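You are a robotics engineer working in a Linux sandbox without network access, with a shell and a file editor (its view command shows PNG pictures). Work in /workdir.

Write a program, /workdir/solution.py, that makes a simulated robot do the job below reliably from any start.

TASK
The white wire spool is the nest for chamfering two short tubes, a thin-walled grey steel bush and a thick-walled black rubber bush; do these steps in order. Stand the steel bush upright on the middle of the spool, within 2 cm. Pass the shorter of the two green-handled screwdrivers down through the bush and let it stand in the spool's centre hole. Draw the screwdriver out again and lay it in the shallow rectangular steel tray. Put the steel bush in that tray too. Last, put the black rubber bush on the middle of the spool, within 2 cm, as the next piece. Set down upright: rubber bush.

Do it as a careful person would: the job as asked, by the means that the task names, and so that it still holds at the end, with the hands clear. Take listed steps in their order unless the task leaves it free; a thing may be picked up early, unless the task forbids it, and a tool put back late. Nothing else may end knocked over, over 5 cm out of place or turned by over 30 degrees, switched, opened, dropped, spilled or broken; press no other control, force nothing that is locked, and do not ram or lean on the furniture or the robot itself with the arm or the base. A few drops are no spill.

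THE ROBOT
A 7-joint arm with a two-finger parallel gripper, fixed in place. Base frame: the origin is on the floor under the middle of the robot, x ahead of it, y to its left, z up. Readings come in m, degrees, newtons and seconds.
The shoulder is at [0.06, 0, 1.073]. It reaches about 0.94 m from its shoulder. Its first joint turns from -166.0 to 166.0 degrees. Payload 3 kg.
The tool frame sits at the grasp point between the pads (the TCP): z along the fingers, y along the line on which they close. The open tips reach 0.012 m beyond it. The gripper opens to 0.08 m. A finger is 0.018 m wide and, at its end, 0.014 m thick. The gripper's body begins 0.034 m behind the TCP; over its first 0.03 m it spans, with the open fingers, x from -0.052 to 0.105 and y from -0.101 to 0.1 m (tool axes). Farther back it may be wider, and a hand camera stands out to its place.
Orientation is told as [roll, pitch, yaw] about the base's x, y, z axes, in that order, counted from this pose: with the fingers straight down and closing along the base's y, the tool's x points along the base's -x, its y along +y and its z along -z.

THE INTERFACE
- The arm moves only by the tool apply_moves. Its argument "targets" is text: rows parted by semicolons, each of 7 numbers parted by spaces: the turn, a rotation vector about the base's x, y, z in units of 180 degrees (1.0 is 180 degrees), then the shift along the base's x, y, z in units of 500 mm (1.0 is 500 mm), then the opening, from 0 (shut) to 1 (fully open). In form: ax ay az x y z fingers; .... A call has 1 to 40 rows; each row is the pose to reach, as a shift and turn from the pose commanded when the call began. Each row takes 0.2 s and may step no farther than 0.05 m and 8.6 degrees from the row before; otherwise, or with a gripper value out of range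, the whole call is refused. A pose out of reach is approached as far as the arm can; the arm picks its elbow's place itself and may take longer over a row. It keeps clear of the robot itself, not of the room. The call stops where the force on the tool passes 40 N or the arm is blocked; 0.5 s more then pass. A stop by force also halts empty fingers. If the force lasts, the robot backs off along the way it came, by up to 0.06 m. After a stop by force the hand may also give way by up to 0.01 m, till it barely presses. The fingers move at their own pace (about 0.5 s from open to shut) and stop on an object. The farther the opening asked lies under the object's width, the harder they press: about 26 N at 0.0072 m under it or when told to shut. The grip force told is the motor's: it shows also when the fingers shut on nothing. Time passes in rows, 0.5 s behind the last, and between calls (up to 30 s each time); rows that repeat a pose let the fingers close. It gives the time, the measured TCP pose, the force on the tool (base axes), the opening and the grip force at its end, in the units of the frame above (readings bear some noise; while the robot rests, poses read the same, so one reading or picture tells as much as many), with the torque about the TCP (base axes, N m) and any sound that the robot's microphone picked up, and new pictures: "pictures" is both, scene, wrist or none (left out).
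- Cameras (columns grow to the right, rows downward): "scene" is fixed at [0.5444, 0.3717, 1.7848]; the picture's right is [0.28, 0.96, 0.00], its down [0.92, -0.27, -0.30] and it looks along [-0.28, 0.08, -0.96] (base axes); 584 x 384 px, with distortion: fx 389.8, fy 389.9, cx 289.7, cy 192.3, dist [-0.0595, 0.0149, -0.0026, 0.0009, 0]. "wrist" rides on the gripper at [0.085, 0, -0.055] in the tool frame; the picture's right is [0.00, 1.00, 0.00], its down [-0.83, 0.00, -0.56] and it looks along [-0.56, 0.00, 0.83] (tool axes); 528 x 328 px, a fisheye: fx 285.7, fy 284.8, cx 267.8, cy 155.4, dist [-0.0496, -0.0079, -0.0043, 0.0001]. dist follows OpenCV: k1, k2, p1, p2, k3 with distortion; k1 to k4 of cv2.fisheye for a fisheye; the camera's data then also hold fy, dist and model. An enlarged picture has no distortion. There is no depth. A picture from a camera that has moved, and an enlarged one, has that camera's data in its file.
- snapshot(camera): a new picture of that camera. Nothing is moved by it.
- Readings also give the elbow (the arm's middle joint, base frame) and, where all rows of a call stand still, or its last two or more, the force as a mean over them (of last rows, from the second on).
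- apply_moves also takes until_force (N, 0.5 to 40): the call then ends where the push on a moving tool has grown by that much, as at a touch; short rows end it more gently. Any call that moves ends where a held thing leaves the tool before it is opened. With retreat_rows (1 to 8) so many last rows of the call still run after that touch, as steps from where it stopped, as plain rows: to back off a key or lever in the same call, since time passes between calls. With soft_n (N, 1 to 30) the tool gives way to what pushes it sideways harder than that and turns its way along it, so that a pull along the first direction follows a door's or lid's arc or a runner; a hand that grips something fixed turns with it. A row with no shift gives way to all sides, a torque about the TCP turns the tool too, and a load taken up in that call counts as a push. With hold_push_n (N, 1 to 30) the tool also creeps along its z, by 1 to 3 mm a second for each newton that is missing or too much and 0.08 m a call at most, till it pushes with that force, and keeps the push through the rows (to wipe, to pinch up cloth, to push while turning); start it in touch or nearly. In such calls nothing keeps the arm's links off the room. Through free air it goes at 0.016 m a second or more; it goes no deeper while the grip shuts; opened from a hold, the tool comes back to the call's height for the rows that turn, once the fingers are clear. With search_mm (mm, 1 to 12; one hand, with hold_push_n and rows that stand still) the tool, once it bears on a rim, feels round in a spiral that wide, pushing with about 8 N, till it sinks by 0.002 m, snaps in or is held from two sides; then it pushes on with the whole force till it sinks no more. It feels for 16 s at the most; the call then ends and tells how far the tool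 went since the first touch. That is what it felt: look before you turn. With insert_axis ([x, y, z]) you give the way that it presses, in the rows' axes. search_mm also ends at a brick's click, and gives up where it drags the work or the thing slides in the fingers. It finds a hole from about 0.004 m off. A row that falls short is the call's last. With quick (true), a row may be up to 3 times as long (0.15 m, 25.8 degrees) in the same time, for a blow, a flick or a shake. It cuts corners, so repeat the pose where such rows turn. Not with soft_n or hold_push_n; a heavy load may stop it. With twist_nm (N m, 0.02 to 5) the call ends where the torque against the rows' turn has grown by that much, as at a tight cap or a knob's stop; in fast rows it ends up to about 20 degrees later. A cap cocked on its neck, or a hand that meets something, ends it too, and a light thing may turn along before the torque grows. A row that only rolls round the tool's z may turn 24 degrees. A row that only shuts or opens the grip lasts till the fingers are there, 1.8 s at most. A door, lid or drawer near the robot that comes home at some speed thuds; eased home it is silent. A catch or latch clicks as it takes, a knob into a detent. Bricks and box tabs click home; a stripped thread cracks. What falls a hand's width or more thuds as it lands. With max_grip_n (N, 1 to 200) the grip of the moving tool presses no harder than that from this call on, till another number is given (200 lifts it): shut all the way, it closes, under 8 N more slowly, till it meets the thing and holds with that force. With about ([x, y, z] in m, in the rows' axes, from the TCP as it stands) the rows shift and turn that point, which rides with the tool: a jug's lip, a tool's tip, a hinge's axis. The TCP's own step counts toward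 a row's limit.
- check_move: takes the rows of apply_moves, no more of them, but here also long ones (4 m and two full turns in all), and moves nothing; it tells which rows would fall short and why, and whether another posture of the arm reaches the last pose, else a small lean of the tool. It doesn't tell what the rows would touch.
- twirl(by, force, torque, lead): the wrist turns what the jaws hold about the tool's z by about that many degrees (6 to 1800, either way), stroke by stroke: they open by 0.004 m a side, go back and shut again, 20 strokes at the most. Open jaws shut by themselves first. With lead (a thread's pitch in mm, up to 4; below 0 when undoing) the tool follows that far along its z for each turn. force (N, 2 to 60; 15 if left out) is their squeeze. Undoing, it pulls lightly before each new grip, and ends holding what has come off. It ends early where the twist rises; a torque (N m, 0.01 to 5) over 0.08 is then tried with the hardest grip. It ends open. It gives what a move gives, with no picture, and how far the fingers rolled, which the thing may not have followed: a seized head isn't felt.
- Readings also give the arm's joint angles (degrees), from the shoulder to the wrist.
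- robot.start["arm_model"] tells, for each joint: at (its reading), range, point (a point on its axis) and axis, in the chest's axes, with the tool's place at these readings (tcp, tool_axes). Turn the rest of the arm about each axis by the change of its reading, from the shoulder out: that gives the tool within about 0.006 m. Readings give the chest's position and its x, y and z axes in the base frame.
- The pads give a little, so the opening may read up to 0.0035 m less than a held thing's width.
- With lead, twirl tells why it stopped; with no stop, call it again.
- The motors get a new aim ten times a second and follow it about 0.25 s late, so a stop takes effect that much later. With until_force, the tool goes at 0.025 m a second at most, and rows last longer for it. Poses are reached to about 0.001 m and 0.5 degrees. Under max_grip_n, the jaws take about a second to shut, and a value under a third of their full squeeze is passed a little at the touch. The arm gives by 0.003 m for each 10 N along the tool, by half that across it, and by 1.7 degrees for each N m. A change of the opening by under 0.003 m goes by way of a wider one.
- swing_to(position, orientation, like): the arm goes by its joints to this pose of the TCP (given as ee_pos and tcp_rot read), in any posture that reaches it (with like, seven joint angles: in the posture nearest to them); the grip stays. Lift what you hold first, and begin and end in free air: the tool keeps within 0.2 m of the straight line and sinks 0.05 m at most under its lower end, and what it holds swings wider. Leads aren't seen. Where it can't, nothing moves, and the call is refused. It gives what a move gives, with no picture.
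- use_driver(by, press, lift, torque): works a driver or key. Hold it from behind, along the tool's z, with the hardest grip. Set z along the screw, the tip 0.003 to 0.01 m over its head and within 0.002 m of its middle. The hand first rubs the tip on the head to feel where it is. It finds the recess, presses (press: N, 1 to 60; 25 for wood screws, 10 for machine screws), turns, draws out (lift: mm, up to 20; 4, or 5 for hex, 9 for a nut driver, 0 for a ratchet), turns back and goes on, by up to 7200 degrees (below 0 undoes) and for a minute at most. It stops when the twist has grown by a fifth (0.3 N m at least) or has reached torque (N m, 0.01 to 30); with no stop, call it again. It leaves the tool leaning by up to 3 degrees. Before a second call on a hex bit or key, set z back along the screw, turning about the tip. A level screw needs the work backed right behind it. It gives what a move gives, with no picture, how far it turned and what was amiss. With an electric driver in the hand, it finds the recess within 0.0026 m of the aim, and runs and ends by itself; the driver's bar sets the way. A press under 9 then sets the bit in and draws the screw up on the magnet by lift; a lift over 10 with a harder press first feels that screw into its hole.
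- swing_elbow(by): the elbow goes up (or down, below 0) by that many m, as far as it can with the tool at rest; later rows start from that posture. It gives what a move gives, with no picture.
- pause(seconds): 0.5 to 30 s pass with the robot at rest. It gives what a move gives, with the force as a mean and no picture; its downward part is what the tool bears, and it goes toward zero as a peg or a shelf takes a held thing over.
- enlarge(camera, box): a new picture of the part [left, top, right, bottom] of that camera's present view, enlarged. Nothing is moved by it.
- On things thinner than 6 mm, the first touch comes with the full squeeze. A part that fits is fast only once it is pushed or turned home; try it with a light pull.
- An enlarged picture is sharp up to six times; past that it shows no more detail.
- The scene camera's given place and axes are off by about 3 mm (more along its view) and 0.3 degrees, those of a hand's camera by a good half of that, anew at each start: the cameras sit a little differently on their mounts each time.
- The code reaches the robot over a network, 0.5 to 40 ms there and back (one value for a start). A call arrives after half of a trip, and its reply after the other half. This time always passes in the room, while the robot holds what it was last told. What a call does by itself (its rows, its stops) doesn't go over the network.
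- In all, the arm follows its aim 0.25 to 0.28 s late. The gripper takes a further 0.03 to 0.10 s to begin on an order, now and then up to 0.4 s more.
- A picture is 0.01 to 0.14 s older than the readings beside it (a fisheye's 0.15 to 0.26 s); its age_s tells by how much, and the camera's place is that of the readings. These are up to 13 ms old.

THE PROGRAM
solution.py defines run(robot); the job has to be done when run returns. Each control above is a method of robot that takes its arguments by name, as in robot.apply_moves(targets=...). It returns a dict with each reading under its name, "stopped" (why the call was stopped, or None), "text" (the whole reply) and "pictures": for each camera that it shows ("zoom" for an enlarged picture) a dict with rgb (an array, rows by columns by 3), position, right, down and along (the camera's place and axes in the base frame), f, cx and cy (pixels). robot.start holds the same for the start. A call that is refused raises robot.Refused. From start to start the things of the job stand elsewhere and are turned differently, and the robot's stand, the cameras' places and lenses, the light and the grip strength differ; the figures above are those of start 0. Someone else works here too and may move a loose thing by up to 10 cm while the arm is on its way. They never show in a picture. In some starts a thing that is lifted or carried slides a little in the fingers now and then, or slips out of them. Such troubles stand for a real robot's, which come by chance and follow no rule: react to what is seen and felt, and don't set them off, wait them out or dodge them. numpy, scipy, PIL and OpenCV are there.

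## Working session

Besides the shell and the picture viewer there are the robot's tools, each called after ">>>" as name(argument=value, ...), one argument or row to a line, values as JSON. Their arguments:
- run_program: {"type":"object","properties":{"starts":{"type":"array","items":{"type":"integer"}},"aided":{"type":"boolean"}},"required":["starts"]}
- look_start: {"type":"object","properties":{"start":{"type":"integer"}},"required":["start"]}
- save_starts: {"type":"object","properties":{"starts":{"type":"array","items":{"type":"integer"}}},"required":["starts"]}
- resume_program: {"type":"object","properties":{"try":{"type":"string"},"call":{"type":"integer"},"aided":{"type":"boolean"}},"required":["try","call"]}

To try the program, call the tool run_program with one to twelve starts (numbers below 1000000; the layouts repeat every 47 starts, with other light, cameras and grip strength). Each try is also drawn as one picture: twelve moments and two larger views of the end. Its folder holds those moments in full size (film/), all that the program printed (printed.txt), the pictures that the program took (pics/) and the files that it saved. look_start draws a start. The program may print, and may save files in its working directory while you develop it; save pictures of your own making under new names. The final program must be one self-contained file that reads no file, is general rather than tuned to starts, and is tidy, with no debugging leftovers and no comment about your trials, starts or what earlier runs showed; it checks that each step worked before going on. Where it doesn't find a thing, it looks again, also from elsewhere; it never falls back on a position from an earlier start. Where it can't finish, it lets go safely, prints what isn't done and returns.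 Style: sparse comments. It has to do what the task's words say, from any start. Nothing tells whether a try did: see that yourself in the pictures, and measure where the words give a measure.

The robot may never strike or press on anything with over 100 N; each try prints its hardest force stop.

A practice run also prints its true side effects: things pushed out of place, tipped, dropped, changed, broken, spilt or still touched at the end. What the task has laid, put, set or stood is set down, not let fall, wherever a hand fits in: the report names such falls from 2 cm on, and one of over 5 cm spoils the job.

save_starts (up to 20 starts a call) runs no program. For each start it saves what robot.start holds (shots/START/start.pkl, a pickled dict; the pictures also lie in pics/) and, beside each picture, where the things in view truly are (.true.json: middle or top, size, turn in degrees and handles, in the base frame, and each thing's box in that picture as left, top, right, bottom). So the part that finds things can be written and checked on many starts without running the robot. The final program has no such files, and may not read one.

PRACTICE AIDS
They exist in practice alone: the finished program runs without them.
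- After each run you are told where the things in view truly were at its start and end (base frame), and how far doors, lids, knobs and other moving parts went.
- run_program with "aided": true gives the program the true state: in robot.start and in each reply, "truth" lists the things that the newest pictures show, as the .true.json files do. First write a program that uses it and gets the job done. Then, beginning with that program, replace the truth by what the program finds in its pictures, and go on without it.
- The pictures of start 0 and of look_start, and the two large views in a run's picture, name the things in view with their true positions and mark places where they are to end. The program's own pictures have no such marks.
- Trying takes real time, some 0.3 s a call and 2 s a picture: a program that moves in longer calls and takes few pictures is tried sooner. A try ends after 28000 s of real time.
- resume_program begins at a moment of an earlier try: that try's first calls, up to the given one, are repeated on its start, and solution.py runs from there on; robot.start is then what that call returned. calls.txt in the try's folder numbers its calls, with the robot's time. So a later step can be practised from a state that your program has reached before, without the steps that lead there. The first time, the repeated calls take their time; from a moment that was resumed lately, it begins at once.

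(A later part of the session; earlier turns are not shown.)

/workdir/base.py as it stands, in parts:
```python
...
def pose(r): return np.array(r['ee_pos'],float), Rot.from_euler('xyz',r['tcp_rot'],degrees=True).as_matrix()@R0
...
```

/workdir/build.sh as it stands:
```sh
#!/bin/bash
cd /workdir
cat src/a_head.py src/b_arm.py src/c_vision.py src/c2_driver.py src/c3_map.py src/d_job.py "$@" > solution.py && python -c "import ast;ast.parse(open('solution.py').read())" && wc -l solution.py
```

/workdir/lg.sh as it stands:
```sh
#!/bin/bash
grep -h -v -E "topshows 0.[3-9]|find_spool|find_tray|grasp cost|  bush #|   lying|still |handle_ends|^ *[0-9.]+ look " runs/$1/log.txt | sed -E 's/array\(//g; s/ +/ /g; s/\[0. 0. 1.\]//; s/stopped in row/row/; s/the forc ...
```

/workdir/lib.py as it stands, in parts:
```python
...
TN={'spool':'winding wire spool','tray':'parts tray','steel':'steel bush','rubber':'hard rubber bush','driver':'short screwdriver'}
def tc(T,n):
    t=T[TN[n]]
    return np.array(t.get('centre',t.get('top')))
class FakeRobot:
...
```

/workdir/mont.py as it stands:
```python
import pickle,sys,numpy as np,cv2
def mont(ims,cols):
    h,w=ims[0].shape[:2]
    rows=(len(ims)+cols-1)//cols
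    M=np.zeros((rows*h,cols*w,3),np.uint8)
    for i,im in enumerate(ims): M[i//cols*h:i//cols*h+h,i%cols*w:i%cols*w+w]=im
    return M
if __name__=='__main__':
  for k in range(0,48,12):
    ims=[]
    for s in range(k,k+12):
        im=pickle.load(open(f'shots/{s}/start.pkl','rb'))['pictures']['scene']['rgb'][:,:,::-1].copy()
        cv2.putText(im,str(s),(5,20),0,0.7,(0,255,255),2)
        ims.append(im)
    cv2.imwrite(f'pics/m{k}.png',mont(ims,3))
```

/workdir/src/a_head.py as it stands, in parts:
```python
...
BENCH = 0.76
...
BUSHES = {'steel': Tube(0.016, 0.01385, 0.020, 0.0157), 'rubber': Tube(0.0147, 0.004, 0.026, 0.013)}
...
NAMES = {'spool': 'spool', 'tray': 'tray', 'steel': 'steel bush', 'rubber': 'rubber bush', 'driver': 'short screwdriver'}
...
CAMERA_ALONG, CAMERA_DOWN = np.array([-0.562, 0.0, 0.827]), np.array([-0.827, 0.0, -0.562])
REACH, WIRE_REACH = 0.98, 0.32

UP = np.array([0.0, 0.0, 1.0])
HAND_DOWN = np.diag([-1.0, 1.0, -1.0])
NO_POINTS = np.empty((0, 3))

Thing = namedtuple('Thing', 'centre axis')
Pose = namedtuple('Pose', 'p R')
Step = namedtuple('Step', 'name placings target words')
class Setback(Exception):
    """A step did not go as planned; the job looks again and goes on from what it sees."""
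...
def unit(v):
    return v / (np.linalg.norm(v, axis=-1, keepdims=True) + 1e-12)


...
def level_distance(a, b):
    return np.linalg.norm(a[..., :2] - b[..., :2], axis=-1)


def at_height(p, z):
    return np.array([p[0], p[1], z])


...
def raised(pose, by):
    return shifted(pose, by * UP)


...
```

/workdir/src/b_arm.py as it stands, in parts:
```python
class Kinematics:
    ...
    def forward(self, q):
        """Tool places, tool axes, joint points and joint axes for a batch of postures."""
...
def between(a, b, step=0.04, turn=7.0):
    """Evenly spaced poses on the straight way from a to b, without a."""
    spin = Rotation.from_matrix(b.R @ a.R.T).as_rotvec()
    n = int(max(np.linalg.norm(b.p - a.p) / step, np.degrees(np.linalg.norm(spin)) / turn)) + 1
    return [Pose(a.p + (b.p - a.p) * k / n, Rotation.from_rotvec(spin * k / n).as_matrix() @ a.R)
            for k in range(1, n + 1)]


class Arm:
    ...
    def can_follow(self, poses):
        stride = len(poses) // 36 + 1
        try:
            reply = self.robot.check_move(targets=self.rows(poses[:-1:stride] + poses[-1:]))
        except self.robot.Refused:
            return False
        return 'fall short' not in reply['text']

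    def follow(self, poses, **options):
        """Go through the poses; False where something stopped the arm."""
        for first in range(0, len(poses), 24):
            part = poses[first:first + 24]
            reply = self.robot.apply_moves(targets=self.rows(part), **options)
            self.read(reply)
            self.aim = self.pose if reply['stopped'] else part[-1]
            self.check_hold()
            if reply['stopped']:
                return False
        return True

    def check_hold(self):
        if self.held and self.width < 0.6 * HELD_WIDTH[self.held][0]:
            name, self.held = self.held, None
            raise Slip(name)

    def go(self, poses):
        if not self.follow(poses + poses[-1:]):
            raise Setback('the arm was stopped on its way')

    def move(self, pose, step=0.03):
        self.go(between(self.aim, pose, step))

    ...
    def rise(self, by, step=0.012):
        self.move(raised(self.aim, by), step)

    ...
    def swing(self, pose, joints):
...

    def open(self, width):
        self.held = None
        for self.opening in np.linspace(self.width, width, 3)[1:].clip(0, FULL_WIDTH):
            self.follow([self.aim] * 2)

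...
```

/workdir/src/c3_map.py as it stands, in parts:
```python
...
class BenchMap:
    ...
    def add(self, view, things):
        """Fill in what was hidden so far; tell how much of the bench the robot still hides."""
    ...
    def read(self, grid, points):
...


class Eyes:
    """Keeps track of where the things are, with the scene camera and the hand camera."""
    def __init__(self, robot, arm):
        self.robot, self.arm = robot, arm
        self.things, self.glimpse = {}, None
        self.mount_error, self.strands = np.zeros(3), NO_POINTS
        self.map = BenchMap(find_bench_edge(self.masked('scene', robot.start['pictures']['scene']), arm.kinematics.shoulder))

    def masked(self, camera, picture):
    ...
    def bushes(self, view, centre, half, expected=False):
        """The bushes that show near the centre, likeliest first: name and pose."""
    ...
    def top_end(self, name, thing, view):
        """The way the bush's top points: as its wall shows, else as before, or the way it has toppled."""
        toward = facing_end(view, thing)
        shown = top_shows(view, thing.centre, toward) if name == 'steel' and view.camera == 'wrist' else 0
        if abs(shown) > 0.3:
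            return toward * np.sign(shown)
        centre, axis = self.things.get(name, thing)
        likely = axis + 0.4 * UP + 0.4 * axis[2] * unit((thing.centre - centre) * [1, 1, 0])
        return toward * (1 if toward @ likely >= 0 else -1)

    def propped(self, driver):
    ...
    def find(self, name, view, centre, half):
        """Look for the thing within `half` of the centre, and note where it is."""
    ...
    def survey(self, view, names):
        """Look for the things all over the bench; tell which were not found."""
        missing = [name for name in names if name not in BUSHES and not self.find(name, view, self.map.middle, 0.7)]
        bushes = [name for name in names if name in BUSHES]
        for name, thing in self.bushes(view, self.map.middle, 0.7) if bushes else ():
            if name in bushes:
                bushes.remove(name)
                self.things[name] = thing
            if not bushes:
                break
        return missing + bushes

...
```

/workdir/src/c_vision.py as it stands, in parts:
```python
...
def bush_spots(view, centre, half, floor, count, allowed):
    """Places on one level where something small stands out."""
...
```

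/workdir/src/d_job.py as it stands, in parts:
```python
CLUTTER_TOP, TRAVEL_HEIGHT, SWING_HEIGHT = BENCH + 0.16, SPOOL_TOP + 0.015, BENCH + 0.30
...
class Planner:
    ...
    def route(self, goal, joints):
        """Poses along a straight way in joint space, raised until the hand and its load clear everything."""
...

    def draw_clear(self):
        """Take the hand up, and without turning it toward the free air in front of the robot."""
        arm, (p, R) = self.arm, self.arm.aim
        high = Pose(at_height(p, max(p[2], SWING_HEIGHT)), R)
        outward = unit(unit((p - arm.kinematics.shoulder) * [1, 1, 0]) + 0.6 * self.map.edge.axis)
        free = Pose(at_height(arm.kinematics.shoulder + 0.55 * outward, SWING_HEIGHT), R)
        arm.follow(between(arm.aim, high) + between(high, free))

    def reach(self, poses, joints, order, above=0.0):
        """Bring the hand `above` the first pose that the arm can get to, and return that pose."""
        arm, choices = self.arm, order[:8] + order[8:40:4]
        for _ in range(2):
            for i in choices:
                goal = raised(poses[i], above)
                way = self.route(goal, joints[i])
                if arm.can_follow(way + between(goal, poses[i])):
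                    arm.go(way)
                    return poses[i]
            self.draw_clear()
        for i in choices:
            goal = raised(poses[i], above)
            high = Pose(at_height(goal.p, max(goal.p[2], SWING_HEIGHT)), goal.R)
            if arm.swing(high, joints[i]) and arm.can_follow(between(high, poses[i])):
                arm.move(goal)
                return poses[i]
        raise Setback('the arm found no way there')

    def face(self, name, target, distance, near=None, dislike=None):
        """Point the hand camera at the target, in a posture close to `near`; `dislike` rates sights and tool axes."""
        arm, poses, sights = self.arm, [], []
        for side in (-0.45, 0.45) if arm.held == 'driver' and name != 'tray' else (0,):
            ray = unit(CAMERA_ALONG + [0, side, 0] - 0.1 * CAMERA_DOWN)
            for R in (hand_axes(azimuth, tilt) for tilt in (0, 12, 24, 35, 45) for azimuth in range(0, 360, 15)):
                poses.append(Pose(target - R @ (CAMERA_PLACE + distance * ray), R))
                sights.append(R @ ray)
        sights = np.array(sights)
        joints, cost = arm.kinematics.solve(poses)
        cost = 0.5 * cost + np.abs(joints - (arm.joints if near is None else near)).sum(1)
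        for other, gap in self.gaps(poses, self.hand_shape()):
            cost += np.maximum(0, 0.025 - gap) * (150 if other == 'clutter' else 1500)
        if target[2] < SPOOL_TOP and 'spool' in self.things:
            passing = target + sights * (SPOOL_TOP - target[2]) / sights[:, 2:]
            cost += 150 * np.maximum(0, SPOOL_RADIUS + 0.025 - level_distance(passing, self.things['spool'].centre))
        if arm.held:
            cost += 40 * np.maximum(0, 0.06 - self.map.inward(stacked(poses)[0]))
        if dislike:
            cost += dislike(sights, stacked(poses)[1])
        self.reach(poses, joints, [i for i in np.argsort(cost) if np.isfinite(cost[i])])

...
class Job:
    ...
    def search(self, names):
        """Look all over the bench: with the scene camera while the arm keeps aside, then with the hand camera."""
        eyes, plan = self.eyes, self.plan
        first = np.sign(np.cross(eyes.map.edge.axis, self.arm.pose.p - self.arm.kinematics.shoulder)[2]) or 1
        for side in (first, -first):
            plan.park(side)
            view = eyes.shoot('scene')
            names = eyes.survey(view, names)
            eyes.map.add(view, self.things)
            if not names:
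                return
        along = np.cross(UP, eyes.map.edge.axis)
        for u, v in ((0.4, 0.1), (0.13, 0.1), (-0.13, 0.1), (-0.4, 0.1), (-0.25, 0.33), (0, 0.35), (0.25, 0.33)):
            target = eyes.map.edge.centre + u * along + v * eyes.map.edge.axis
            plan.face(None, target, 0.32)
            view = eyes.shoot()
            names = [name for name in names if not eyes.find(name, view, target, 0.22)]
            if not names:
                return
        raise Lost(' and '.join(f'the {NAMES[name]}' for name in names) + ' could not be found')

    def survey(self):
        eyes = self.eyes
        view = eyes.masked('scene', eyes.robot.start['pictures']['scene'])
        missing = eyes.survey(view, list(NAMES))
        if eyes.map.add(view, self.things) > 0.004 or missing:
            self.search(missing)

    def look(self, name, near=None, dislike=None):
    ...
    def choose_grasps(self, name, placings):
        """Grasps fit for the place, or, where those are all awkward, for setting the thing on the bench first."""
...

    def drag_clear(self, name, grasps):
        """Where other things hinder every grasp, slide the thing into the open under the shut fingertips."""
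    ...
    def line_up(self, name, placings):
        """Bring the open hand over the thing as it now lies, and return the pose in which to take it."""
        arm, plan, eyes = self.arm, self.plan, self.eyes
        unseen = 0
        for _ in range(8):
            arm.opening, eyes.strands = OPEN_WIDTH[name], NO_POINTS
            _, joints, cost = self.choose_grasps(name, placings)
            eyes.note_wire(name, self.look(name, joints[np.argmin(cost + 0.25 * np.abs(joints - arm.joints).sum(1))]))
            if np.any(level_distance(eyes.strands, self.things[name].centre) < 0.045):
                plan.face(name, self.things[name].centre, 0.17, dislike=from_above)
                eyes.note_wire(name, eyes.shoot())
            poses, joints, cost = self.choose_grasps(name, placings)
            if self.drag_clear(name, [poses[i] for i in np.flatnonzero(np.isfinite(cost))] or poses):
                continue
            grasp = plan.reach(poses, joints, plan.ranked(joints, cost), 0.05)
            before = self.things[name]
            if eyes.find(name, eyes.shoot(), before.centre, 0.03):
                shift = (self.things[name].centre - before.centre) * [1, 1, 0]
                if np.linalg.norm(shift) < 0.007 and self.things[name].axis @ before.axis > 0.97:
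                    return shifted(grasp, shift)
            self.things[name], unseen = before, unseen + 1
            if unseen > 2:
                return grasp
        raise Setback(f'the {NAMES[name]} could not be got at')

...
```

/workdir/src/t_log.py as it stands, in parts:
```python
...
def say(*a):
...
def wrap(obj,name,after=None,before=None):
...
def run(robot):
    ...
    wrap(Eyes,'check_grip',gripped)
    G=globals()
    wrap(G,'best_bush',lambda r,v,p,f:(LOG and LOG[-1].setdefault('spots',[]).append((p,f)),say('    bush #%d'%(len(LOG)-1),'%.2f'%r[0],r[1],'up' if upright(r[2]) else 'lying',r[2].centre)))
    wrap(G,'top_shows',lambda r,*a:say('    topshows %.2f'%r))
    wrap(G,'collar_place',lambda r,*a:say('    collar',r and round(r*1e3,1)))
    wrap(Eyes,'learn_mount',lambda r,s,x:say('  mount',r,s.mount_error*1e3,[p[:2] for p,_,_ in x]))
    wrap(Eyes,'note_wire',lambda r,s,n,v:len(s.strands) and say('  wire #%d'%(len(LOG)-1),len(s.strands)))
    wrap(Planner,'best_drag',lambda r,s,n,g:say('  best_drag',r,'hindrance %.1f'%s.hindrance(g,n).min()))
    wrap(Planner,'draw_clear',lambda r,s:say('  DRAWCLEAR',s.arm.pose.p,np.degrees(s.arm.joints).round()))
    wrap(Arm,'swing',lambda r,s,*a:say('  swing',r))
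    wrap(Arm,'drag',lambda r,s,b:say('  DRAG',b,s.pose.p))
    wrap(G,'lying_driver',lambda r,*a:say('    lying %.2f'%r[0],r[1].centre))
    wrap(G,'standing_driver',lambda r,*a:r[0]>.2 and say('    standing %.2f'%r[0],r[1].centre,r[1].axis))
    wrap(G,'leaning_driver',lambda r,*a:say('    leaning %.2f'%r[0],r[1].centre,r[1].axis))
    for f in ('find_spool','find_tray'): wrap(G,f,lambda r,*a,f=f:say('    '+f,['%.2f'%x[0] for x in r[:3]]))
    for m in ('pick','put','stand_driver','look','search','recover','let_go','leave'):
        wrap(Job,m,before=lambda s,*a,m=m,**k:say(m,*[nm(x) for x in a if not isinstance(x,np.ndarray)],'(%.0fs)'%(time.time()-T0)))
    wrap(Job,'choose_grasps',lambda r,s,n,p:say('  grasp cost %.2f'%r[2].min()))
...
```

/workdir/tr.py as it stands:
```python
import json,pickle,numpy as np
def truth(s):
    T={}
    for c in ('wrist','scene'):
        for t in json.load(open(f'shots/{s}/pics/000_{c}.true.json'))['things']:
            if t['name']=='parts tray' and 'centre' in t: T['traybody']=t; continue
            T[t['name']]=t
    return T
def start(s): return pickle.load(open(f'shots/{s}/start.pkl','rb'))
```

```bash
cd /workdir && python - <<'E'
import re
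def sub(f,a,b):
    s=open(f).read(); assert s.count(a)==1,(f,a,s.count(a)); open(f,'w').write(s.replace(a,b))
B,M,J='src/b_arm.py','src/c3_map.py','src/d_job.py'
sub(B,'''        """Go through the poses; False where something stopped the arm."""''','''        """Go through the poses; False where the arm was stopped or fell short."""''')
sub(B,'''            self.aim = self.pose if reply['stopped'] else part[-1]
            self.check_hold()
            if reply['stopped']:
                return False
''','''            arrived = not reply['stopped'] and np.linalg.norm(self.pose.p - part[-1].p) < 0.015
            self.aim = part[-1] if arrived else self.pose
            self.check_hold()
            if not arrived:
                return False
''')
sub(B,'''    def open(self, width):
''','''    def come_round_mast(self):
        """Where the forearm lies behind the mast on the robot's stand, bring it round to the front."""
        elbow, wrist = self.kinematics.forward(self.joints[None])[2][0, 3:5]
        ahead = unit((wrist - elbow) * [1, 1, 0])
        if ahead @ (MAST - elbow) < 0.1 or np.cross(ahead, MAST - elbow)[2] > 0.07:
            return
        for p, R, joints in zip(*self.kinematics.forward(ROUND_THE_MAST)[:2], ROUND_THE_MAST):
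            if not self.swing(Pose(p, R), joints):
                raise Setback('the arm could not get round the mast')

    def open(self, width):
''')
sub('src/a_head.py','''REACH, WIRE_REACH = 0.98, 0.32
''','''REACH, WIRE_REACH = 0.98, 0.32

MAST = np.array([-0.16, 0.168, 0.0])
# Postures that fold the arm back over its shoulder, past the mast, and unfold it in front.
ROUND_THE_MAST = np.radians([[50, -45, 75, 110, 30, 110, 95], [75, -80, 35, 100, 25, 110, 60],
                             [75, -80, 0, 110, 25, 110, 45], [60, -52, 0, 122, 12, 88, 45],
                             [45, -25, 0, 135, 0, 65, 45]])
''')
s=open(J).read()
a=s.index('    def draw_clear(self):'); b=s.index('    def face(self')
s=s[:a]+'''    def reach(self, poses, joints, order, above=0.0):
        """Bring the hand `above` the first pose that the arm can get to, and return that pose."""
        arm = self.arm
        for i in order[:8] + order[8:40:4]:
            goal = raised(poses[i], above)
            way = self.route(goal, joints[i])
            if arm.can_follow(way + between(goal, poses[i])):
                arm.go(way)
                return poses[i]
        arm.rise(max(0, SWING_HEIGHT - arm.aim.p[2]))
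        for i in order[:8]:
            goal = raised(poses[i], above)
            high = Pose(at_height(goal.p, max(goal.p[2], SWING_HEIGHT)), goal.R)
            if arm.swing(high, joints[i]) and arm.can_follow(between(high, poses[i])):
                arm.move(goal)
                return poses[i]
        raise Setback('the arm found no way there')

'''+s[b:]
open(J,'w').write(s)
sub(J,'''        for u, v in ((0.4, 0.1), (0.13, 0.1), (-0.13, 0.1), (-0.4, 0.1), (-0.25, 0.33), (0, 0.35), (0.25, 0.33)):
            target = eyes.map.edge.centre + u * along + v * eyes.map.edge.axis
''','''        sweep = [(u, 0.1) for u in np.linspace(0.62, -0.62, 6)] + [(u, 0.33) for u in np.linspace(-0.38, 0.38, 4)]
        for u, v in sweep:
            target = eyes.map.edge.centre + u * along + v * eyes.map.edge.axis
''')
sub(J,'''        missing = eyes.survey(view, list(NAMES))
        if eyes.map.add(view, self.things) > 0.004 or missing:
''','''        missing = eyes.survey(view, list(NAMES))
        self.arm.come_round_mast()
        if eyes.map.add(view, self.things) > 0.004 or missing:
''')
sub(M,'''self.find(name, view, self.map.middle, 0.7)]''','''self.find(name, view, middle, half)]''')
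sub(M,'''self.bushes(view, self.map.middle, 0.7) if''','''self.bushes(view, middle, half) if''')
sub(M,'''tell which were not found."""
''','''tell which were not found."""
        middle, half = self.map.middle, self.map.half
''')
sub(M,'''        centre, axis = self.things.get(name, thing)
        likely = axis + 0.4 * UP + 0.4 * axis[2] * unit((thing.centre - centre) * [1, 1, 0])
        return toward * (1 if toward @ likely >= 0 else -1)
''','''        before = self.things.get(name, thing).axis
        drift = unit((thing.centre - self.origins.get(name, thing.centre)) * [1, 1, 0])
        toppled = np.cross(np.cross(UP, drift), before)
        return toward * (1 if toward @ (before + 0.5 * toppled + 0.1 * UP) >= 0 else -1)
''')
sub(M,'''        self.things, self.glimpse = {}, None
''','''        self.things, self.origins, self.glimpse = {}, {}, None
''')
sub(J,'''            poses, joints, cost = self.choose_grasps(name, placings)
            if self.drag_clear(''','''            poses, joints, cost = self.choose_grasps(name, placings)
            eyes.origins[name] = self.things[name].centre
            if self.drag_clear(''')
sub('src/t_log.py','''    wrap(Planner,'draw_clear',lambda r,s:say('  DRAWCLEAR',s.arm.pose.p,np.degrees(s.arm.joints).round()))
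''','')
sub('src/t_log.py',"say('  swing',r))","say('  swing',r,s.pose.p,np.degrees(s.joints).round()))")
E
./build.sh src/t_log.py; ls t*.py | tr '\n' ' '; grep -l "survey" t*.py
```

```text
1868 solution.py
t1.py t10.py t11.py t12.py t13.py t14.py t15.py t16.py t17.py t18.py t19.py t2.py t20.py t21.py t22.py t23.py t24.py t25.py t26.py t27.py t28.py t29.py t3.py t30.py t31.py t32.py t33.py t34.py t35.py t4.py t40.py t41.py t42.py t43.py t44.py t5.py t6.py t7.py t8.py t9.py tr.py 
```

```bash
cd /workdir && cat > t45.py <<'E'
from lib import *
import os
ids=sorted(int(d) for d in os.listdir('shots'))[int(sys.argv[1])::2]
for i in ids:
    s=start(i); T=truth(i); rb=FakeRobot(s); arm=Arm(rb); ey=Eyes(rb,arm); v=ey.masked('scene',s['pictures']['scene']); t=time.time()
    miss=ey.survey(v,['spool','tray','driver'])
    bad=[(n,round(float(level_distance(ey.things[n].centre,tc(T,n))),3)) for n in ey.things if TN[n] in T and level_distance(ey.things[n].centre,tc(T,n))>(.055 if n=='driver' else .015)]
    sp=bush_spots(v,ey.map.middle,.9,BENCH,13,ey.in_range)
    rk=[next(((k,round(float(x[0]),2)) for k,x in enumerate(sp) if level_distance(x[1],tc(T,n))<.015),None) if TN[n] in T else '-' for n in BUSHES]
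    print(i,miss,bad,rk,'%.1fs'%(time.time()-t))
E
(python t45.py 0 > /tmp/a0 & python t45.py 1 > /tmp/a1; wait); cat /tmp/a0 /tmp/a1 | sort -n
```

```text
0 [] [] [(1, 1.27), (0, 1.49)] 2.7s
1 [] [] [(1, 0.96), (0, 1.23)] 2.6s
2 [] [] [(1, 1.02), (0, 1.31)] 2.6s
3 [] [] [(1, 1.31), (0, 1.65)] 2.1s
4 [] [] [(1, 1.2), (0, 1.41)] 3.7s
5 [] [] [(1, 1.27), (0, 1.51)] 2.5s
6 [] [] [(3, 0.95), (0, 1.47)] 2.5s
7 [] [] [(1, 1.25), (0, 1.43)] 2.9s
8 [] [] [(1, 1.08), (0, 1.14)] 2.2s
9 [] [] [(1, 1.17), (0, 1.34)] 2.3s
10 [] [] [(0, 1.35), (1, 1.3)] 3.7s
11 [] [] [(1, 1.14), (0, 1.27)] 2.7s
12 [] [] [(1, 1.16), (0, 1.38)] 2.7s
13 [] [] [(1, 1.21), (0, 1.47)] 3.0s
14 [] [] [(1, 1.1), (0, 1.25)] 2.7s
15 [] [] [(3, 0.97), (0, 1.32)] 3.2s
16 [] [] [(1, 1.08), (0, 1.37)] 2.0s
17 [] [] [(1, 1.3), (0, 1.31)] 2.3s
18 [] [] [(0, 1.14), None] 2.8s
19 [] [] [(1, 1.27), (0, 1.28)] 2.4s
20 [] [] [(1, 1.18), (0, 1.57)] 2.0s
21 [] [] [(2, 0.99), (0, 1.44)] 3.9s
22 [] [] [(0, 1.14), None] 3.7s
23 [] [] [(1, 1.11), (0, 1.27)] 3.6s
24 [] [] [(0, 1.31), (1, 1.24)] 2.6s
25 [] [] [(1, 1.12), (0, 1.27)] 2.9s
26 [] [] [(0, 1.05), None] 2.6s
27 [] [] [None, (0, 1.27)] 3.1s
28 [] [] [(1, 1.22), (0, 1.39)] 2.8s
29 [] [] [None, (0, 1.46)] 2.4s
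30 [] [] [(1, 0.87), (0, 1.4)] 2.3s
31 ['driver'] [] [(1, 1.14), (0, 1.36)] 2.8s
32 [] [] [(1, 1.23), (0, 1.52)] 2.2s
33 [] [] [(1, 1.09), (0, 1.28)] 2.7s
34 [] [] [(1, 1.17), (0, 1.26)] 2.1s
35 [] [] [(0, 1.41), (1, 1.34)] 2.4s
36 [] [] [(1, 1.16), (0, 1.16)] 2.4s
37 [] [] [(1, 1.08), (0, 1.34)] 2.2s
38 [] [] [(1, 1.19), (0, 1.23)] 2.2s
39 [] [] [(1, 0.98), (0, 1.36)] 2.6s
40 [] [] [(1, 1.23), (0, 1.43)] 3.4s
41 [] [] [(1, 1.09), (0, 1.54)] 3.8s
42 [] [] [(1, 1.16), (0, 1.29)] 3.0s
43 [] [] [(1, 1.17), (0, 1.47)] 2.3s
44 [] [] [(0, 1.29), (1, 1.23)] 2.3s
45 [] [] [(1, 1.14), None] 2.3s
46 [] [] [(1, 1.17), (0, 1.26)] 2.1s
47 [] [] [(1, 1.11), (0, 1.32)] 2.3s
48 [] [] [(1, 1.12), (0, 1.18)] 2.3s
49 [] [] [(1, 1.23), (0, 1.27)] 2.1s
50 [] [] [(1, 1.19), (0, 1.27)] 2.1s
51 [] [] [(1, 1.13), (0, 1.43)] 2.2s
52 [] [] [(1, 1.26), (0, 1.32)] 2.3s
53 [] [] [(2, 0.96), (0, 1.22)] 2.5s
54 [] [] [(1, 1.2), (0, 1.25)] 2.4s
55 [] [] [(1, 1.25), (0, 1.51)] 3.0s
56 [] [] [(1, 1.2), (0, 1.44)] 2.4s
57 [] [] [(1, 1.13), (0, 1.43)] 2.2s
58 [] [] [(1, 1.02), (0, 1.34)] 2.4s
59 [] [] [(1, 1.22), (0, 1.34)] 2.5s
62 [] [] [(1, 1.18), (0, 1.58)] 2.1s
64 [] [] [(1, 1.18), (0, 1.3)] 2.2s
70 [] [] [(1, 1.07), (0, 1.32)] 2.4s
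72 [] [] [(1, 1.09), (0, 1.26)] 2.2s
74 [] [] [(2, 1.1), (0, 1.45)] 2.5s
99 [] [] [(1, 1.25), (0, 1.3)] 2.2s
109 [] [] [(1, 1.19), (0, 1.43)] 1.9s
111 [] [] [(1, 1.22), (0, 1.53)] 1.9s
117 [] [] [(1, 0.99), (0, 1.5)] 2.2s
119 [] [] [(1, 1.07), (0, 1.34)] 2.0s
121 [] [] [(0, 1.03), (2, 0.95)] 1.9s
164 [] [] [(1, 1.21), (0, 1.32)] 2.3s
168 [] [] [(1, 1.21), (0, 1.26)] 2.3s
211 [] [] [(1, 1.28), (0, 1.31)] 2.1s
258 [] [] [(0, 1.26), None] 2.3s
```

>>> run_program(
  starts=[23,117,27],
  aided=true,
)

```text
start 23: the program ran to its end; ended at 304 s after 208 calls; force stops 0; side effects: none; picture: runs/020_start23/film.png
truly, at the start (base frame, m): steel bush middle [0.247, 0.513, 0.77], turned -57.0 degrees; winding wire spool middle [0.079, 0.629, 0.787], turned -171.0 degrees; short screwdriver middle [-0.003, 0.747, 0.77], turned -160.0 degrees; parts tray top [0.429, 0.661, 0.764], turned 173.0 degrees; hard rubber bush middle [0.332, 0.395, 0.773], turned -105.0 degrees
truly, at the end (base frame, m): steel bush middle [0.464, 0.62, 0.774], turned -169.0 degrees; winding wire spool middle [0.079, 0.629, 0.787], turned -171.0 degrees; short screwdriver middle [0.435, 0.662, 0.774], turned 19.0 degrees; parts tray top [0.429, 0.661, 0.764], turned 173.0 degrees; hard rubber bush middle [0.079, 0.628, 0.828], turned -74.0 degrees; parts tray middle [0.429, 0.661, 0.772], turned 173.0 degrees; plastic tub middle [0.643, 0.488, 0.803], turned 135.0 degrees; slot insulating paper middle [0.609, 0.734, 0.76], its own corners [[0.652, 0.756, 0.76], [0.579, 0.771, 0.76], [0.567, 0.712, 0.76], [0.64, 0.697, 0.76]], 100% lying open; leather wallet middle [0.7, 0.683, 0.774], turned 121.0 degrees; finned motor housing middle [0.585, 0.888,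 0.827], turned 135.0 degrees; winding wire middle [0.162, 0.71, 0.776]; thin screwdriver middle [0.385, 0.917, 0.766], turned -98.0 degrees
truly, parts that move: combination pliers handle turns from 0 (shut) to 32 (open) degrees: 0 at the start, 0 to 0 on the way, 0 at the end; tare key slides from 0 (shut) to 2 (open) mm: -0 at the start, -0 to -0 on the way, -0 at the end

start 117: the program ran to its end; ended at 324 s after 239 calls; force stops 0; side effects: none; picture: runs/020_start117/film.png
truly, at the start (base frame, m): steel bush middle [0.247, 0.513, 0.77], turned -57.0 degrees; winding wire spool middle [0.079, 0.629, 0.787], turned -171.0 degrees; short screwdriver middle [-0.003, 0.747, 0.77], turned -160.0 degrees; parts tray top [0.429, 0.661, 0.764], turned 173.0 degrees; hard rubber bush middle [0.332, 0.395, 0.773], turned -105.0 degrees
truly, at the end (base frame, m): steel bush middle [0.468, 0.621, 0.774], turned 15.0 degrees; winding wire spool middle [0.079, 0.629, 0.787], turned -171.0 degrees; short screwdriver middle [0.437, 0.665, 0.774], turned 19.0 degrees; parts tray top [0.429, 0.661, 0.764], turned 173.0 degrees; hard rubber bush middle [0.079, 0.629, 0.828], turned -77.0 degrees; parts tray middle [0.429, 0.661, 0.772], turned 173.0 degrees; plastic tub middle [0.643, 0.488, 0.803], turned 135.0 degrees; slot insulating paper middle [0.609, 0.734, 0.76], its own corners [[0.652, 0.756, 0.76], [0.579, 0.771, 0.76], [0.567, 0.712, 0.76], [0.64, 0.697, 0.76]], 100% lying open; leather wallet middle [0.7, 0.683, 0.774], turned 121.0 degrees; finned motor housing middle [0.585, 0.888, 0.827], turned 135.0 degrees; winding wire middle [0.162, 0.71, 0.776]; thin screwdriver middle [0.385, 0.917, 0.766], turned -98.0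 degrees; hexagonal pot middle [0.338, 0.996, 0.78], turned 141.0 degrees
truly, parts that move: combination pliers handle turns from 0 (shut) to 32 (open) degrees: 0 at the start, 0 to 0 on the way, 0 at the end; tare key slides from 0 (shut) to 2 (open) mm: -0 at the start, -0 to -0 on the way, -0 at the end
the steel bush slipped out of the fingers; trying again

start 27: the program ran to its end; ended at 288 s after 242 calls; force stops 0; side effects: none; picture: runs/020_start27/film.png
truly, at the start (base frame, m): steel bush middle [0.417, 0.37, 0.77], turned -54.0 degrees; winding wire spool middle [0.485, 0.127, 0.787], turned -38.0 degrees; short screwdriver middle [0.45, 0.688, 0.77], turned 73.0 degrees; parts tray top [0.686, 0.116, 0.764], turned -69.0 degrees; hard rubber bush middle [0.565, -0.071, 0.773], turned -40.0 degrees; winding wire middle [0.38, 0.126, 0.759]
truly, at the end (base frame, m): steel bush middle [0.657, 0.105, 0.774], turned -142.0 degrees; winding wire spool middle [0.485, 0.127, 0.787], turned -38.0 degrees; short screwdriver middle [0.692, 0.116, 0.774], turned -69.0 degrees; parts tray top [0.686, 0.116, 0.764], turned -69.0 degrees; hard rubber bush middle [0.484, 0.126, 0.828], turned 1.0 degrees; parts tray middle [0.686, 0.116, 0.772], turned -69.0 degrees; plastic tub middle [0.8, -0.11, 0.803], turned 90.0 degrees; winding wire middle [0.38, 0.126, 0.759]; slot insulating paper middle [0.95, 0.088, 0.76], its own corners [[0.996, 0.073, 0.76], [0.955, 0.136, 0.76], [0.904, 0.103, 0.76], [0.945, 0.041, 0.76]], 100% lying open; leather wallet middle [0.978, -0.012, 0.774], turned 76.0 degrees; finned motor housing middle [1.042, 0.215, 0.827], turned 90.0 degrees
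truly, parts that move: combination pliers handle turns from 0 (shut) to 32 (open) degrees: 0 at the start, 0 to 0 on the way, 0 at the end; tare key slides from 0 (shut) to 2 (open) mm: -0 at the start, -0 to -0 on the way, -0 at the end
the steel bush slipped out of the fingers; trying again
```

View /workdir/runs/020_start117/film.png

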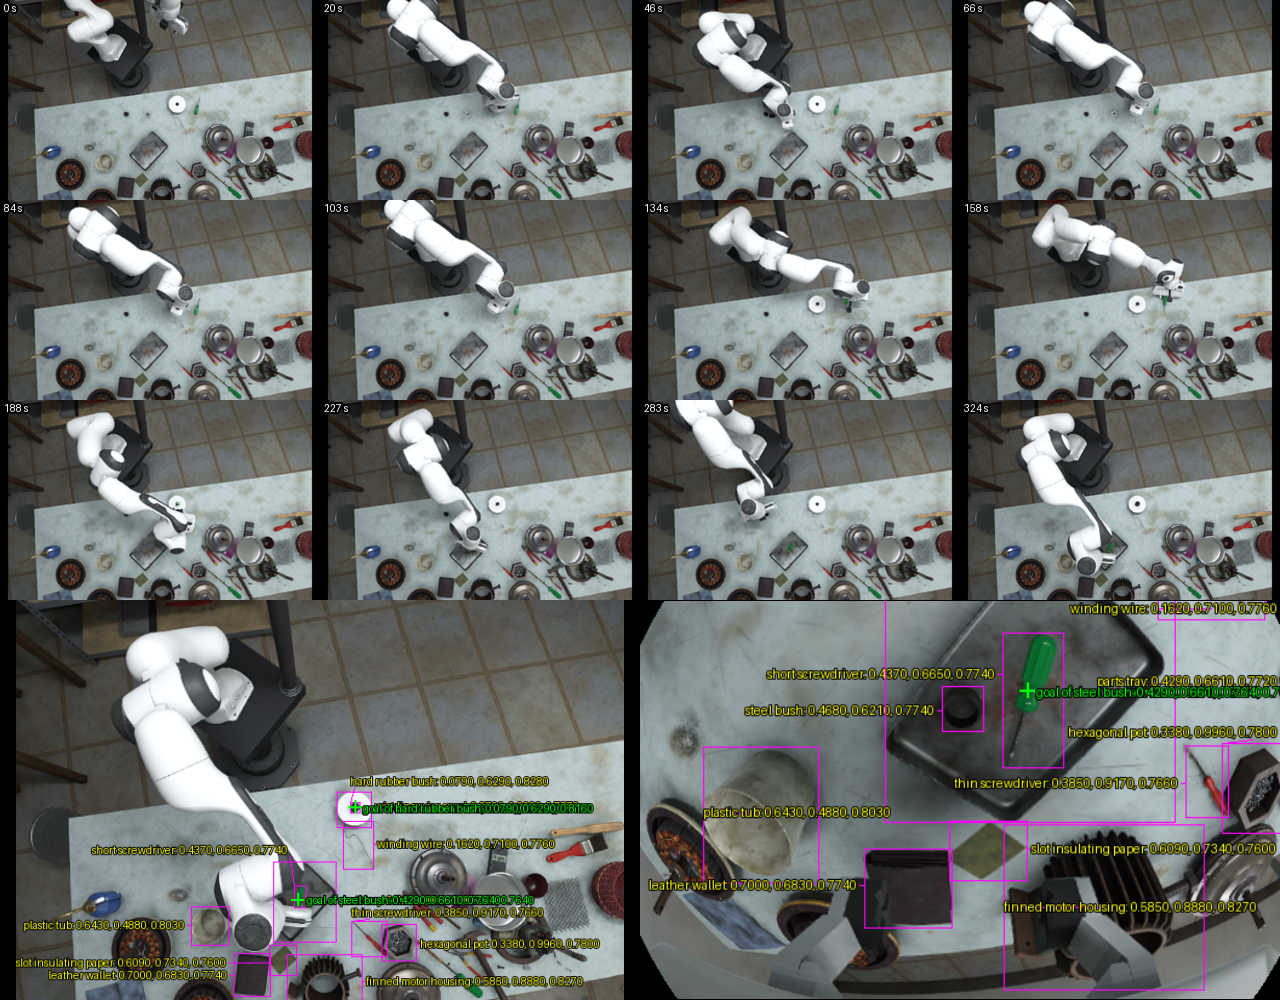

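```bash
cd /workdir && grep -h -i -E "swing|CHECK" runs/020_start{23,117}/log.txt | cut -c1-150; for r in 37 40; do echo == $r; ./lg.sh 018_start$r | sed -n '/pick driver in_hole/,/pick driver in_tray/p' | head -48; done; ./lg.sh 018_start42 | tail -12
```

```text
   0.0    SWING None
   0.0   swing True [-0.305  0.235  1.125] [ 50. -45.  75. 110.  30. 110.  95.]
   0.0    SWING None
   0.0   swing True [-0.284  0.018  1.407] [104. -58.  44. 102.   1. 103.  85.]
   0.0    SWING None
   0.0   swing True [-0.03   0.03   1.491] [ 12. -69. -17. 103.  52. 146.   4.]
   0.0    SWING None
   0.0   swing True [0.169 0.275 1.386] [ 58. -52.   1. 122.  14.  89.  44.]
   0.0    SWING None
   0.0   swing True [0.368 0.308 1.142] [ 43. -25.   1. 135.   1.  65.  44.]
   0.0    SWING None
   0.0   swing True [-0.305  0.235  1.126] [ 50. -45.  75. 110.  30. 110.  95.]
   0.0    SWING None
   0.0   swing True [-0.283  0.018  1.406] [104. -58.  44. 102.   2. 103.  85.]
   0.0    SWING None
   0.0   swing True [-0.03   0.03   1.492] [ 12. -69. -17. 102.  52. 146.   4.]
   0.0    SWING None
   0.0   swing True [0.169 0.274 1.387] [ 58. -52.   1. 122.  13.  88.  44.]
   0.0    SWING None
   0.0   swing True [0.368 0.308 1.143] [ 44. -25.   1. 135.   1.  65.  44.]
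== 37
 56.8 pick driver in_hole (90s)
 70.9 find driver #12 True [0.312 0.663 0.77 ] [-0.99 0.1 0. ] [-1.1 0.1 0. ] tilt 0 [0.76, 0.78]
 73.4 find driver #13 True [0.312 0.663 0.77 ] [-0.99 0.11 0. ] [-0.8 0.3 0. ] tilt 0 [0.76, 0.78]
 77.7 lower False 0.0 mm above end
 79.2 grip 0.0191 [-5.112 -0. 5.63 ] [0.763 0. 0.647]
 81.0 stand_driver (117s)
 84.1 STOP row 13: the held thing left the tool; t [0.3312, 0.6208, 0.8574] [0.8, -0.7, 0.2] 0.0
 84.1 recover the short screwdriver slipped out of the fingers (122s)
 90.7 find driver #14 True [0.311 0.709 0.77 ] [-0.98 -0.22 0. ] [-1.7 -1.7 0. ] tilt 45 [0.756, 0.784]
 92.7 find driver #15 True [0.31 0.709 0.77 ] [-0.98 -0.22 0. ] [-2.4 -1.8 0. ] tilt 45 [0.756, 0.784]
 96.3 find spool #16 True [0.327 0.436 0.815] [-0.1 -0.9] tilt 0 [0.76, 0.815]
 96.3 find steel #17 True [0.327 0.438 0.825]  [-0.2 0.2 0. ] tilt 0 [0.815, 0.835]
 96.3 pick driver in_hole (141s)
 100.6 find driver #18 True [0.312 0.709 0.77 ] [-0.98 -0.22 0. ] [-0.8 -1. 0. ] tilt 45 [0.756, 0.784]
 102.5 find driver #19 True [0.311 0.71 0.77 ] [-0.98 -0.22 0. ] [-1.5 -0.9 0. ] tilt 45 [0.756, 0.784]
 108.9 lower False -0.1 mm above end
 110.5 grip 0.0190 [-1.576 -0. 6.661] [ 0.94 -0. 0.34]
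 112.2 stand_driver (164s)
 124.1 collar 45.7
 124.1 inhand driver #20 w 0.0188 [-1.576 -0. 6.661] ang 19.9 toolerr ([ 2.561, -0.422, -5.256]), 'tilt', 94, [0.86, 0.984])
 129.8 STOP row 16: force [0.3341, 0.4371, 0.9146] [0.6, 0.0, 0.8] 0.0188
 129.8 lower True 65.8 mm above end
 132.2 recover the screwdriver did not go through the bush into the hole (194s)
 137.9 find spool #21 True [0.327 0.438 0.815] [-0.2 1.1] tilt 0 [0.76, 0.815]
 137.9 find steel #22 True [0.326 0.438 0.825]  [ 0.4 -0.4 0. ] tilt 0 [0.815, 0.835]
 137.9 stand_driver (207s)
 142.2 collar 45.7
 142.2 inhand driver #23 w 0.0188 [-1.576 -0. 6.661] ang 19.9 toolerr ([ 2.49 , 0.112, -5.265]), 'tilt', 94, [0.86, 0.985])
 153.8 STOP row 19: force [0.3322, 0.436, 0.8607] [0.4, 0.4, 0.1] 0.0188
 153.8 lower True 11.2 mm above end
 153.8 collar 20.8
 153.8 let_go (232s)
 159.0 standing 0.78 [0.32 0.438 0.86 ] [ 0.084 -0.003 -0.996]
 159.0 find driver #25 True [0.32 0.438 0.86 ] [ 0.08 -0. -1. ] [-0.3 -0.6 0.3] tilt 89 [0.76, 0.883]
 165.1 find tray #26 True [0.515 0.547 0.785] [-0.99 0.12 0. ] [7. 0.6] tilt 0 [0.76, 0.785]
 165.1 pick driver in_tray (246s)
== 40
 54.9 pick driver in_hole (91s)
 66.4 find driver #11 True [0.158 0.597 0.77 ] [-0.93 0.37 0. ] [-1.1 -0.1 0. ] tilt 0 [0.76, 0.78]
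 68.7 find driver #12 True [0.158 0.597 0.77 ] [-0.93 0.37 0. ] [-0.7 0.2 0. ] tilt 0 [0.76, 0.78]
 73.0 lower False 0.4 mm above end
 74.6 grip 0.0190 [-4.905 -0. 5.939] [0.769 0. 0.639]
 76.3 stand_driver (117s)
 88.2 collar 46.6
 88.2 inhand driver #13 w 0.0190 [-4.905 -0. 5.939] ang 39.7 toolerr ([ 2.385, 0.242, -7.276]), 'tilt', 97, [0.856, 0.98])
 91.5 STOP row 4: force [0.3347, 0.4545, 0.9366] [0.8, -0.3, -0.5] 0.019
 91.5 lower True 88.6 mm above end
 93.1 recover the screwdriver did not go through the bush into the hole (143s)
 97.8 find spool #14 True [0.327 0.458 0.815] [-0.9 0.9] tilt 0 [0.76, 0.815]
 97.8 find steel #15 True [0.327 0.458 0.825]  [-0.9 0.7 0. ] tilt 0 [0.815, 0.835]
 97.8 stand_driver (155s)
 101.7 collar 46.6
 101.7 inhand driver #16 w 0.0190 [-4.905 -0. 5.939] ang 39.7 toolerr ([ 1.922, -0.534, -6.856]), 'tilt', 97, [0.857, 0.981])
 111.3 STOP row 9: force [0.3343, 0.4551, 0.8809] [-0.9, -0.3, -0.6] 0.019
 111.3 lower True 32.1 mm above end
 117.0 STOP row 13: force [0.3375, 0.4539, 0.8635] [-0.1, 0.0, -0.2] 0.019
 117.0 lower True 14.7 mm above end
 117.0 collar 28.6
 117.0 let_go (184s)
 122.2 standing 0.87 [0.334 0.453 0.859] [-0.093 0.056 -0.994]
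 122.2 find driver #18 True [0.334 0.453 0.859] [-0.09 0.06 -0.99] [1.9 0. 0.1] tilt 93 [0.759, 0.883]
 130.1 find tray #19 True [0.481 0.68 0.785] [-0.64 0.77 0. ] [-2.9 1.2] tilt 0 [0.76, 0.785]
 130.1 pick driver in_tray (202s)
 340.2 inhand rubber #58 w 0.0295 [-0.032 0. 3.601] ang -90.0 toolerr ([ 0.028, -0.447, 0.399]), 'tilt', 0, [0.865, 0.891])
 340.2 find spool #58 True [0.518 0.267 0.815] [-0.7 0.1] tilt 1 [0.759, 0.817]
 347.3 STOP row 9: force [0.518, 0.2663, 0.8325] [-0.7, -1.2, 0.8] 0.0295
 347.3 lower True 12.9 mm above end
 347.3 let_go (515s)
 353.4 find spool #59 True [0.519 0.267 0.815] [-0.5 -0.1] tilt 1 [0.759, 0.817]
 353.4 find rubber #60 True [0.517 0.267 0.828]  [-0.1 -0.2 -1. ] tilt 1 [0.815, 0.842]
 357.5 find tray #61 True [0.817 0.122 0.785] [1. 0.06 0. ] [1.3 0.7] tilt 0 [0.76, 0.785]
 360.1 find driver #62 True [0.779 0.114 0.774] [1. 0.05 0. ] [ 0.4 -0.2 0. ] tilt 45 [0.76, 0.788]
 361.9 find steel #64 True [0.779 0.154 0.774]  [-0. -0.4 0. ] tilt 0 [0.764, 0.784]
 361.9 leave (539s)
 366.3 end (543s)
```

```bash
cd /workdir && cp -r src old/src_020 && ./build.sh && awk 'length>120{print FILENAME":"FNR": "$0}' src/[a-d]*.py; python - <<'E'
import ast,re,collections
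s=open('/workdir/solution.py').read(); t=ast.parse(s)
used=collections.Counter(n.id for n in ast.walk(t) if isinstance(n,ast.Name) and isinstance(n.ctx,ast.Load))+collections.Counter(n.attr for n in ast.walk(t) if isinstance(n,ast.Attribute) and isinstance(n.ctx,ast.Load))
for n in ast.walk(t):
    if isinstance(n,(ast.FunctionDef,ast.ClassDef)) and not used[n.name] and not n.name.startswith('__'): print('unused def',n.name)
    if isinstance(n,ast.Name) and isinstance(n.ctx,ast.Store) and not used[n.id] and n.id!='_': print('unused name',n.id,n.lineno)
    if isinstance(n,ast.Attribute) and isinstance(n.ctx,ast.Store) and not used[n.attr]: print('unused attr',n.attr,n.lineno)
    if isinstance(n,ast.alias) and not used[n.asname or n.name]: print('unused import',n.name)
    if isinstance(n,ast.FunctionDef):
        loads={m.id for m in ast.walk(n) if isinstance(m,ast.Name) and isinstance(m.ctx,ast.Load)}
        for a in n.args.args:
            if a.arg not in loads and a.arg!='self': print('unused arg',n.name,a.arg)
        for m in ast.walk(n):
            if isinstance(m,ast.Name) and isinstance(m.ctx,ast.Store) and m.id not in loads and m.id!='_': print('unused local',n.name,m.id)
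E
```

```text
1793 solution.py
src/a_head.py:22: NAMES = {'spool': 'spool', 'tray': 'tray', 'steel': 'steel bush', 'rubber': 'rubber bush', 'driver': 'short screwdriver'}
src/c2_driver.py:106:     return max((fit_handle(blobs, model, np.r_[middle - 0.011 * axis, axis], 1.0) for axis in axes), key=lambda fit: fit[0])
src/c3_map.py:6:         return np.vstack([at_height(thing.centre, z) + circle(SPOOL_RADIUS + margin, 16)[0] for z in (BENCH, SPOOL_TOP)])
src/c3_map.py:37:         used = cv2.morphologyEx((free & ((shade < bare - 0.6) | (rough > 0.15))).astype(np.uint8), cv2.MORPH_CLOSE, disc(4))
src/c3_map.py:43:             self.cell * (ndimage.distance_transform_edt(~mask) - ndimage.distance_transform_edt(mask)).astype(np.float32)
src/c3_map.py:61:         self.map = BenchMap(find_bench_edge(self.masked('scene', robot.start['pictures']['scene']), arm.kinematics.shoulder))
src/c3_map.py:72:             parts += [box_points((-0.02, 0.023), (y, y + 0.02), (-0.032, -0.05), 0.05) for y in np.arange(-0.11, 0.11, 0.02)]
src/c3_map.py:106:                 allowed &= level_distance(points + sights * (SPOOL_TOP - points[..., 2:]), spool.centre) > SPOOL_RADIUS - 0.005
src/c3_map.py:138:         on_bush = [level_distance(centres, self.things[name].centre) < 0.01 + radii for name in BUSHES if name in self.things]
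src/c3_map.py:149:         fits = [fit for fit in fits if fit[0] > 0.15 and self.in_range(fit[1].centre) and level_distance(fit[1].centre, centre) < half]
src/c3_map.py:219:         if level_distance(thing.centre, self.things['spool'].centre) > WIRE_REACH or name == 'driver' and upright(thing):
src/c_vision.py:33:         self.axes = Rotation.from_matrix(np.column_stack([picture['right'], picture['down'], picture['along']])).as_matrix()
src/c_vision.py:198:             xy = climb(lambda x: spool_fit(view, np.c_[x, [SPOOL_TOP] * len(x)], sigma)[0], point[:2], [step] * 2, rounds)
src/c_vision.py:209:         x = climb(lambda batch: spool_fit(view, centre + batch @ ways, step / view.pixel_size(centre))[0], x, [step, step, 3 * step], 3)
src/c_vision.py:256:         points = at_height(shoulder, BENCH) + distances[:, None, None] * inward + np.arange(-0.7, 0.7, 0.01)[:, None] * along
src/c_vision.py:270:     """For a batch of poses: segments of the silhouette, segments of the edges within it, and how open the bore shows."""
src/c_vision.py:280:     hidden = np.arccos(np.clip((tube.inner ** 2 * (2 - k) - aside ** 2 * k) / (2 * tube.inner * (1 - k) * aside), -1, 1))
src/c_vision.py:375:     """Whether the steel bush's end that faces `toward` is its top (near 1) or its foot (near -1), by the wall's width."""
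src/c_vision.py:378:     slopes = ndimage.gaussian_filter(sample(view.log, view.project(points)), (2, 1.5, 0), order=(1, 0, 0), mode='nearest')
src/c_vision.py:400:     """Points on thin dark lines around the centre, such as the spool's loose wire, carried on a little at their ends."""
src/d_job.py:47:             yield name, np.where((distance > 0) & (above > 0), np.hypot(distance, above), np.maximum(distance, above)).min(1)
src/d_job.py:56:                 cost += np.minimum(4, 100 * np.maximum(0, -gap)) if other == 'clutter' else 2500 * np.maximum(0, 0.001 - gap)
src/d_job.py:63:         x, y = (np.abs(way @ self.eyes.strands.T - np.sum(way * p, 1)[:, None]) for way in (np.cross(UP, closing), closing))
src/d_job.py:74:         return joints[:n], np.maximum(cost[:n], cost[n:]) + self.crowding(poses, name, OPEN_WIDTH[name] if width is None else width)
src/d_job.py:226:     """The hand's pose as the held thing, standing or lying as the grip allows, meets the floor to settle on the spot."""
src/d_job.py:253:     sides = [np.cos(turn) * level + np.sin(turn) * np.cross(thing.axis, level) for turn in np.radians(range(0, 360, 10))]
src/d_job.py:262:                 p = thing.centre - ahead * max(0, 0.012 * abs(np.cos(lean)) + 0.009 * abs(np.sin(lean)) + 0.0025 - radius)
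src/d_job.py:353:         return [resting_pose(name, in_hand, self.things['spool'].centre, SPOOL_TOP, azimuth) for azimuth in range(0, 360, 15)], 0.0
src/d_job.py:365:         others = np.vstack([body_spheres(other, self.things[other])[0] for other in ('steel', 'rubber', 'driver') if other != name])
src/d_job.py:376:                 pose = resting_pose(name, in_hand, tray.centre + u * tray.axis + v * np.cross(UP, tray.axis), TRAY_FLOOR, azimuth)
src/d_job.py:396:         bias = 40 * np.maximum(0, 0.07 - room.min(1)) + 3 * level_distance(spots, near) + np.abs(np.sum(ways * outward, 1) - 0.4)
src/d_job.py:402:         later = [Pose(spots[i] + 0.018 * UP, hand_axes(azimuth, 40 * (name == 'driver'))) for i, azimuth in zip(chosen, azimuths)]
src/d_job.py:439:         rise = GRIP_RADIUS if name == 'driver' else BUSHES[name].height / 2 if upright(self.things[name]) else BUSHES[name].outer
src/d_job.py:533:         """Lower the screwdriver; where its handle catches on the bush's rim, feel round for the bore. True once it is down."""
src/d_job.py:560:         if not (eyes.find('driver', eyes.shoot(), self.things['driver'].centre, 0.03) and upright(self.things['driver'])):
src/d_job.py:568:         return name != self.arm.held and centre[2] > SPOOL_TOP and level_distance(centre, self.things['spool'].centre) < SPOOL_RADIUS
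src/d_job.py:581:         steps = [(self.driver_stood or self.nested('steel', 0.006), 'steel', self.on_spool, 'spool', 'stand the steel bush on the spool'),
unused arg from_above axes
unused def run
unused def on_level
unused arg in_hole name
```

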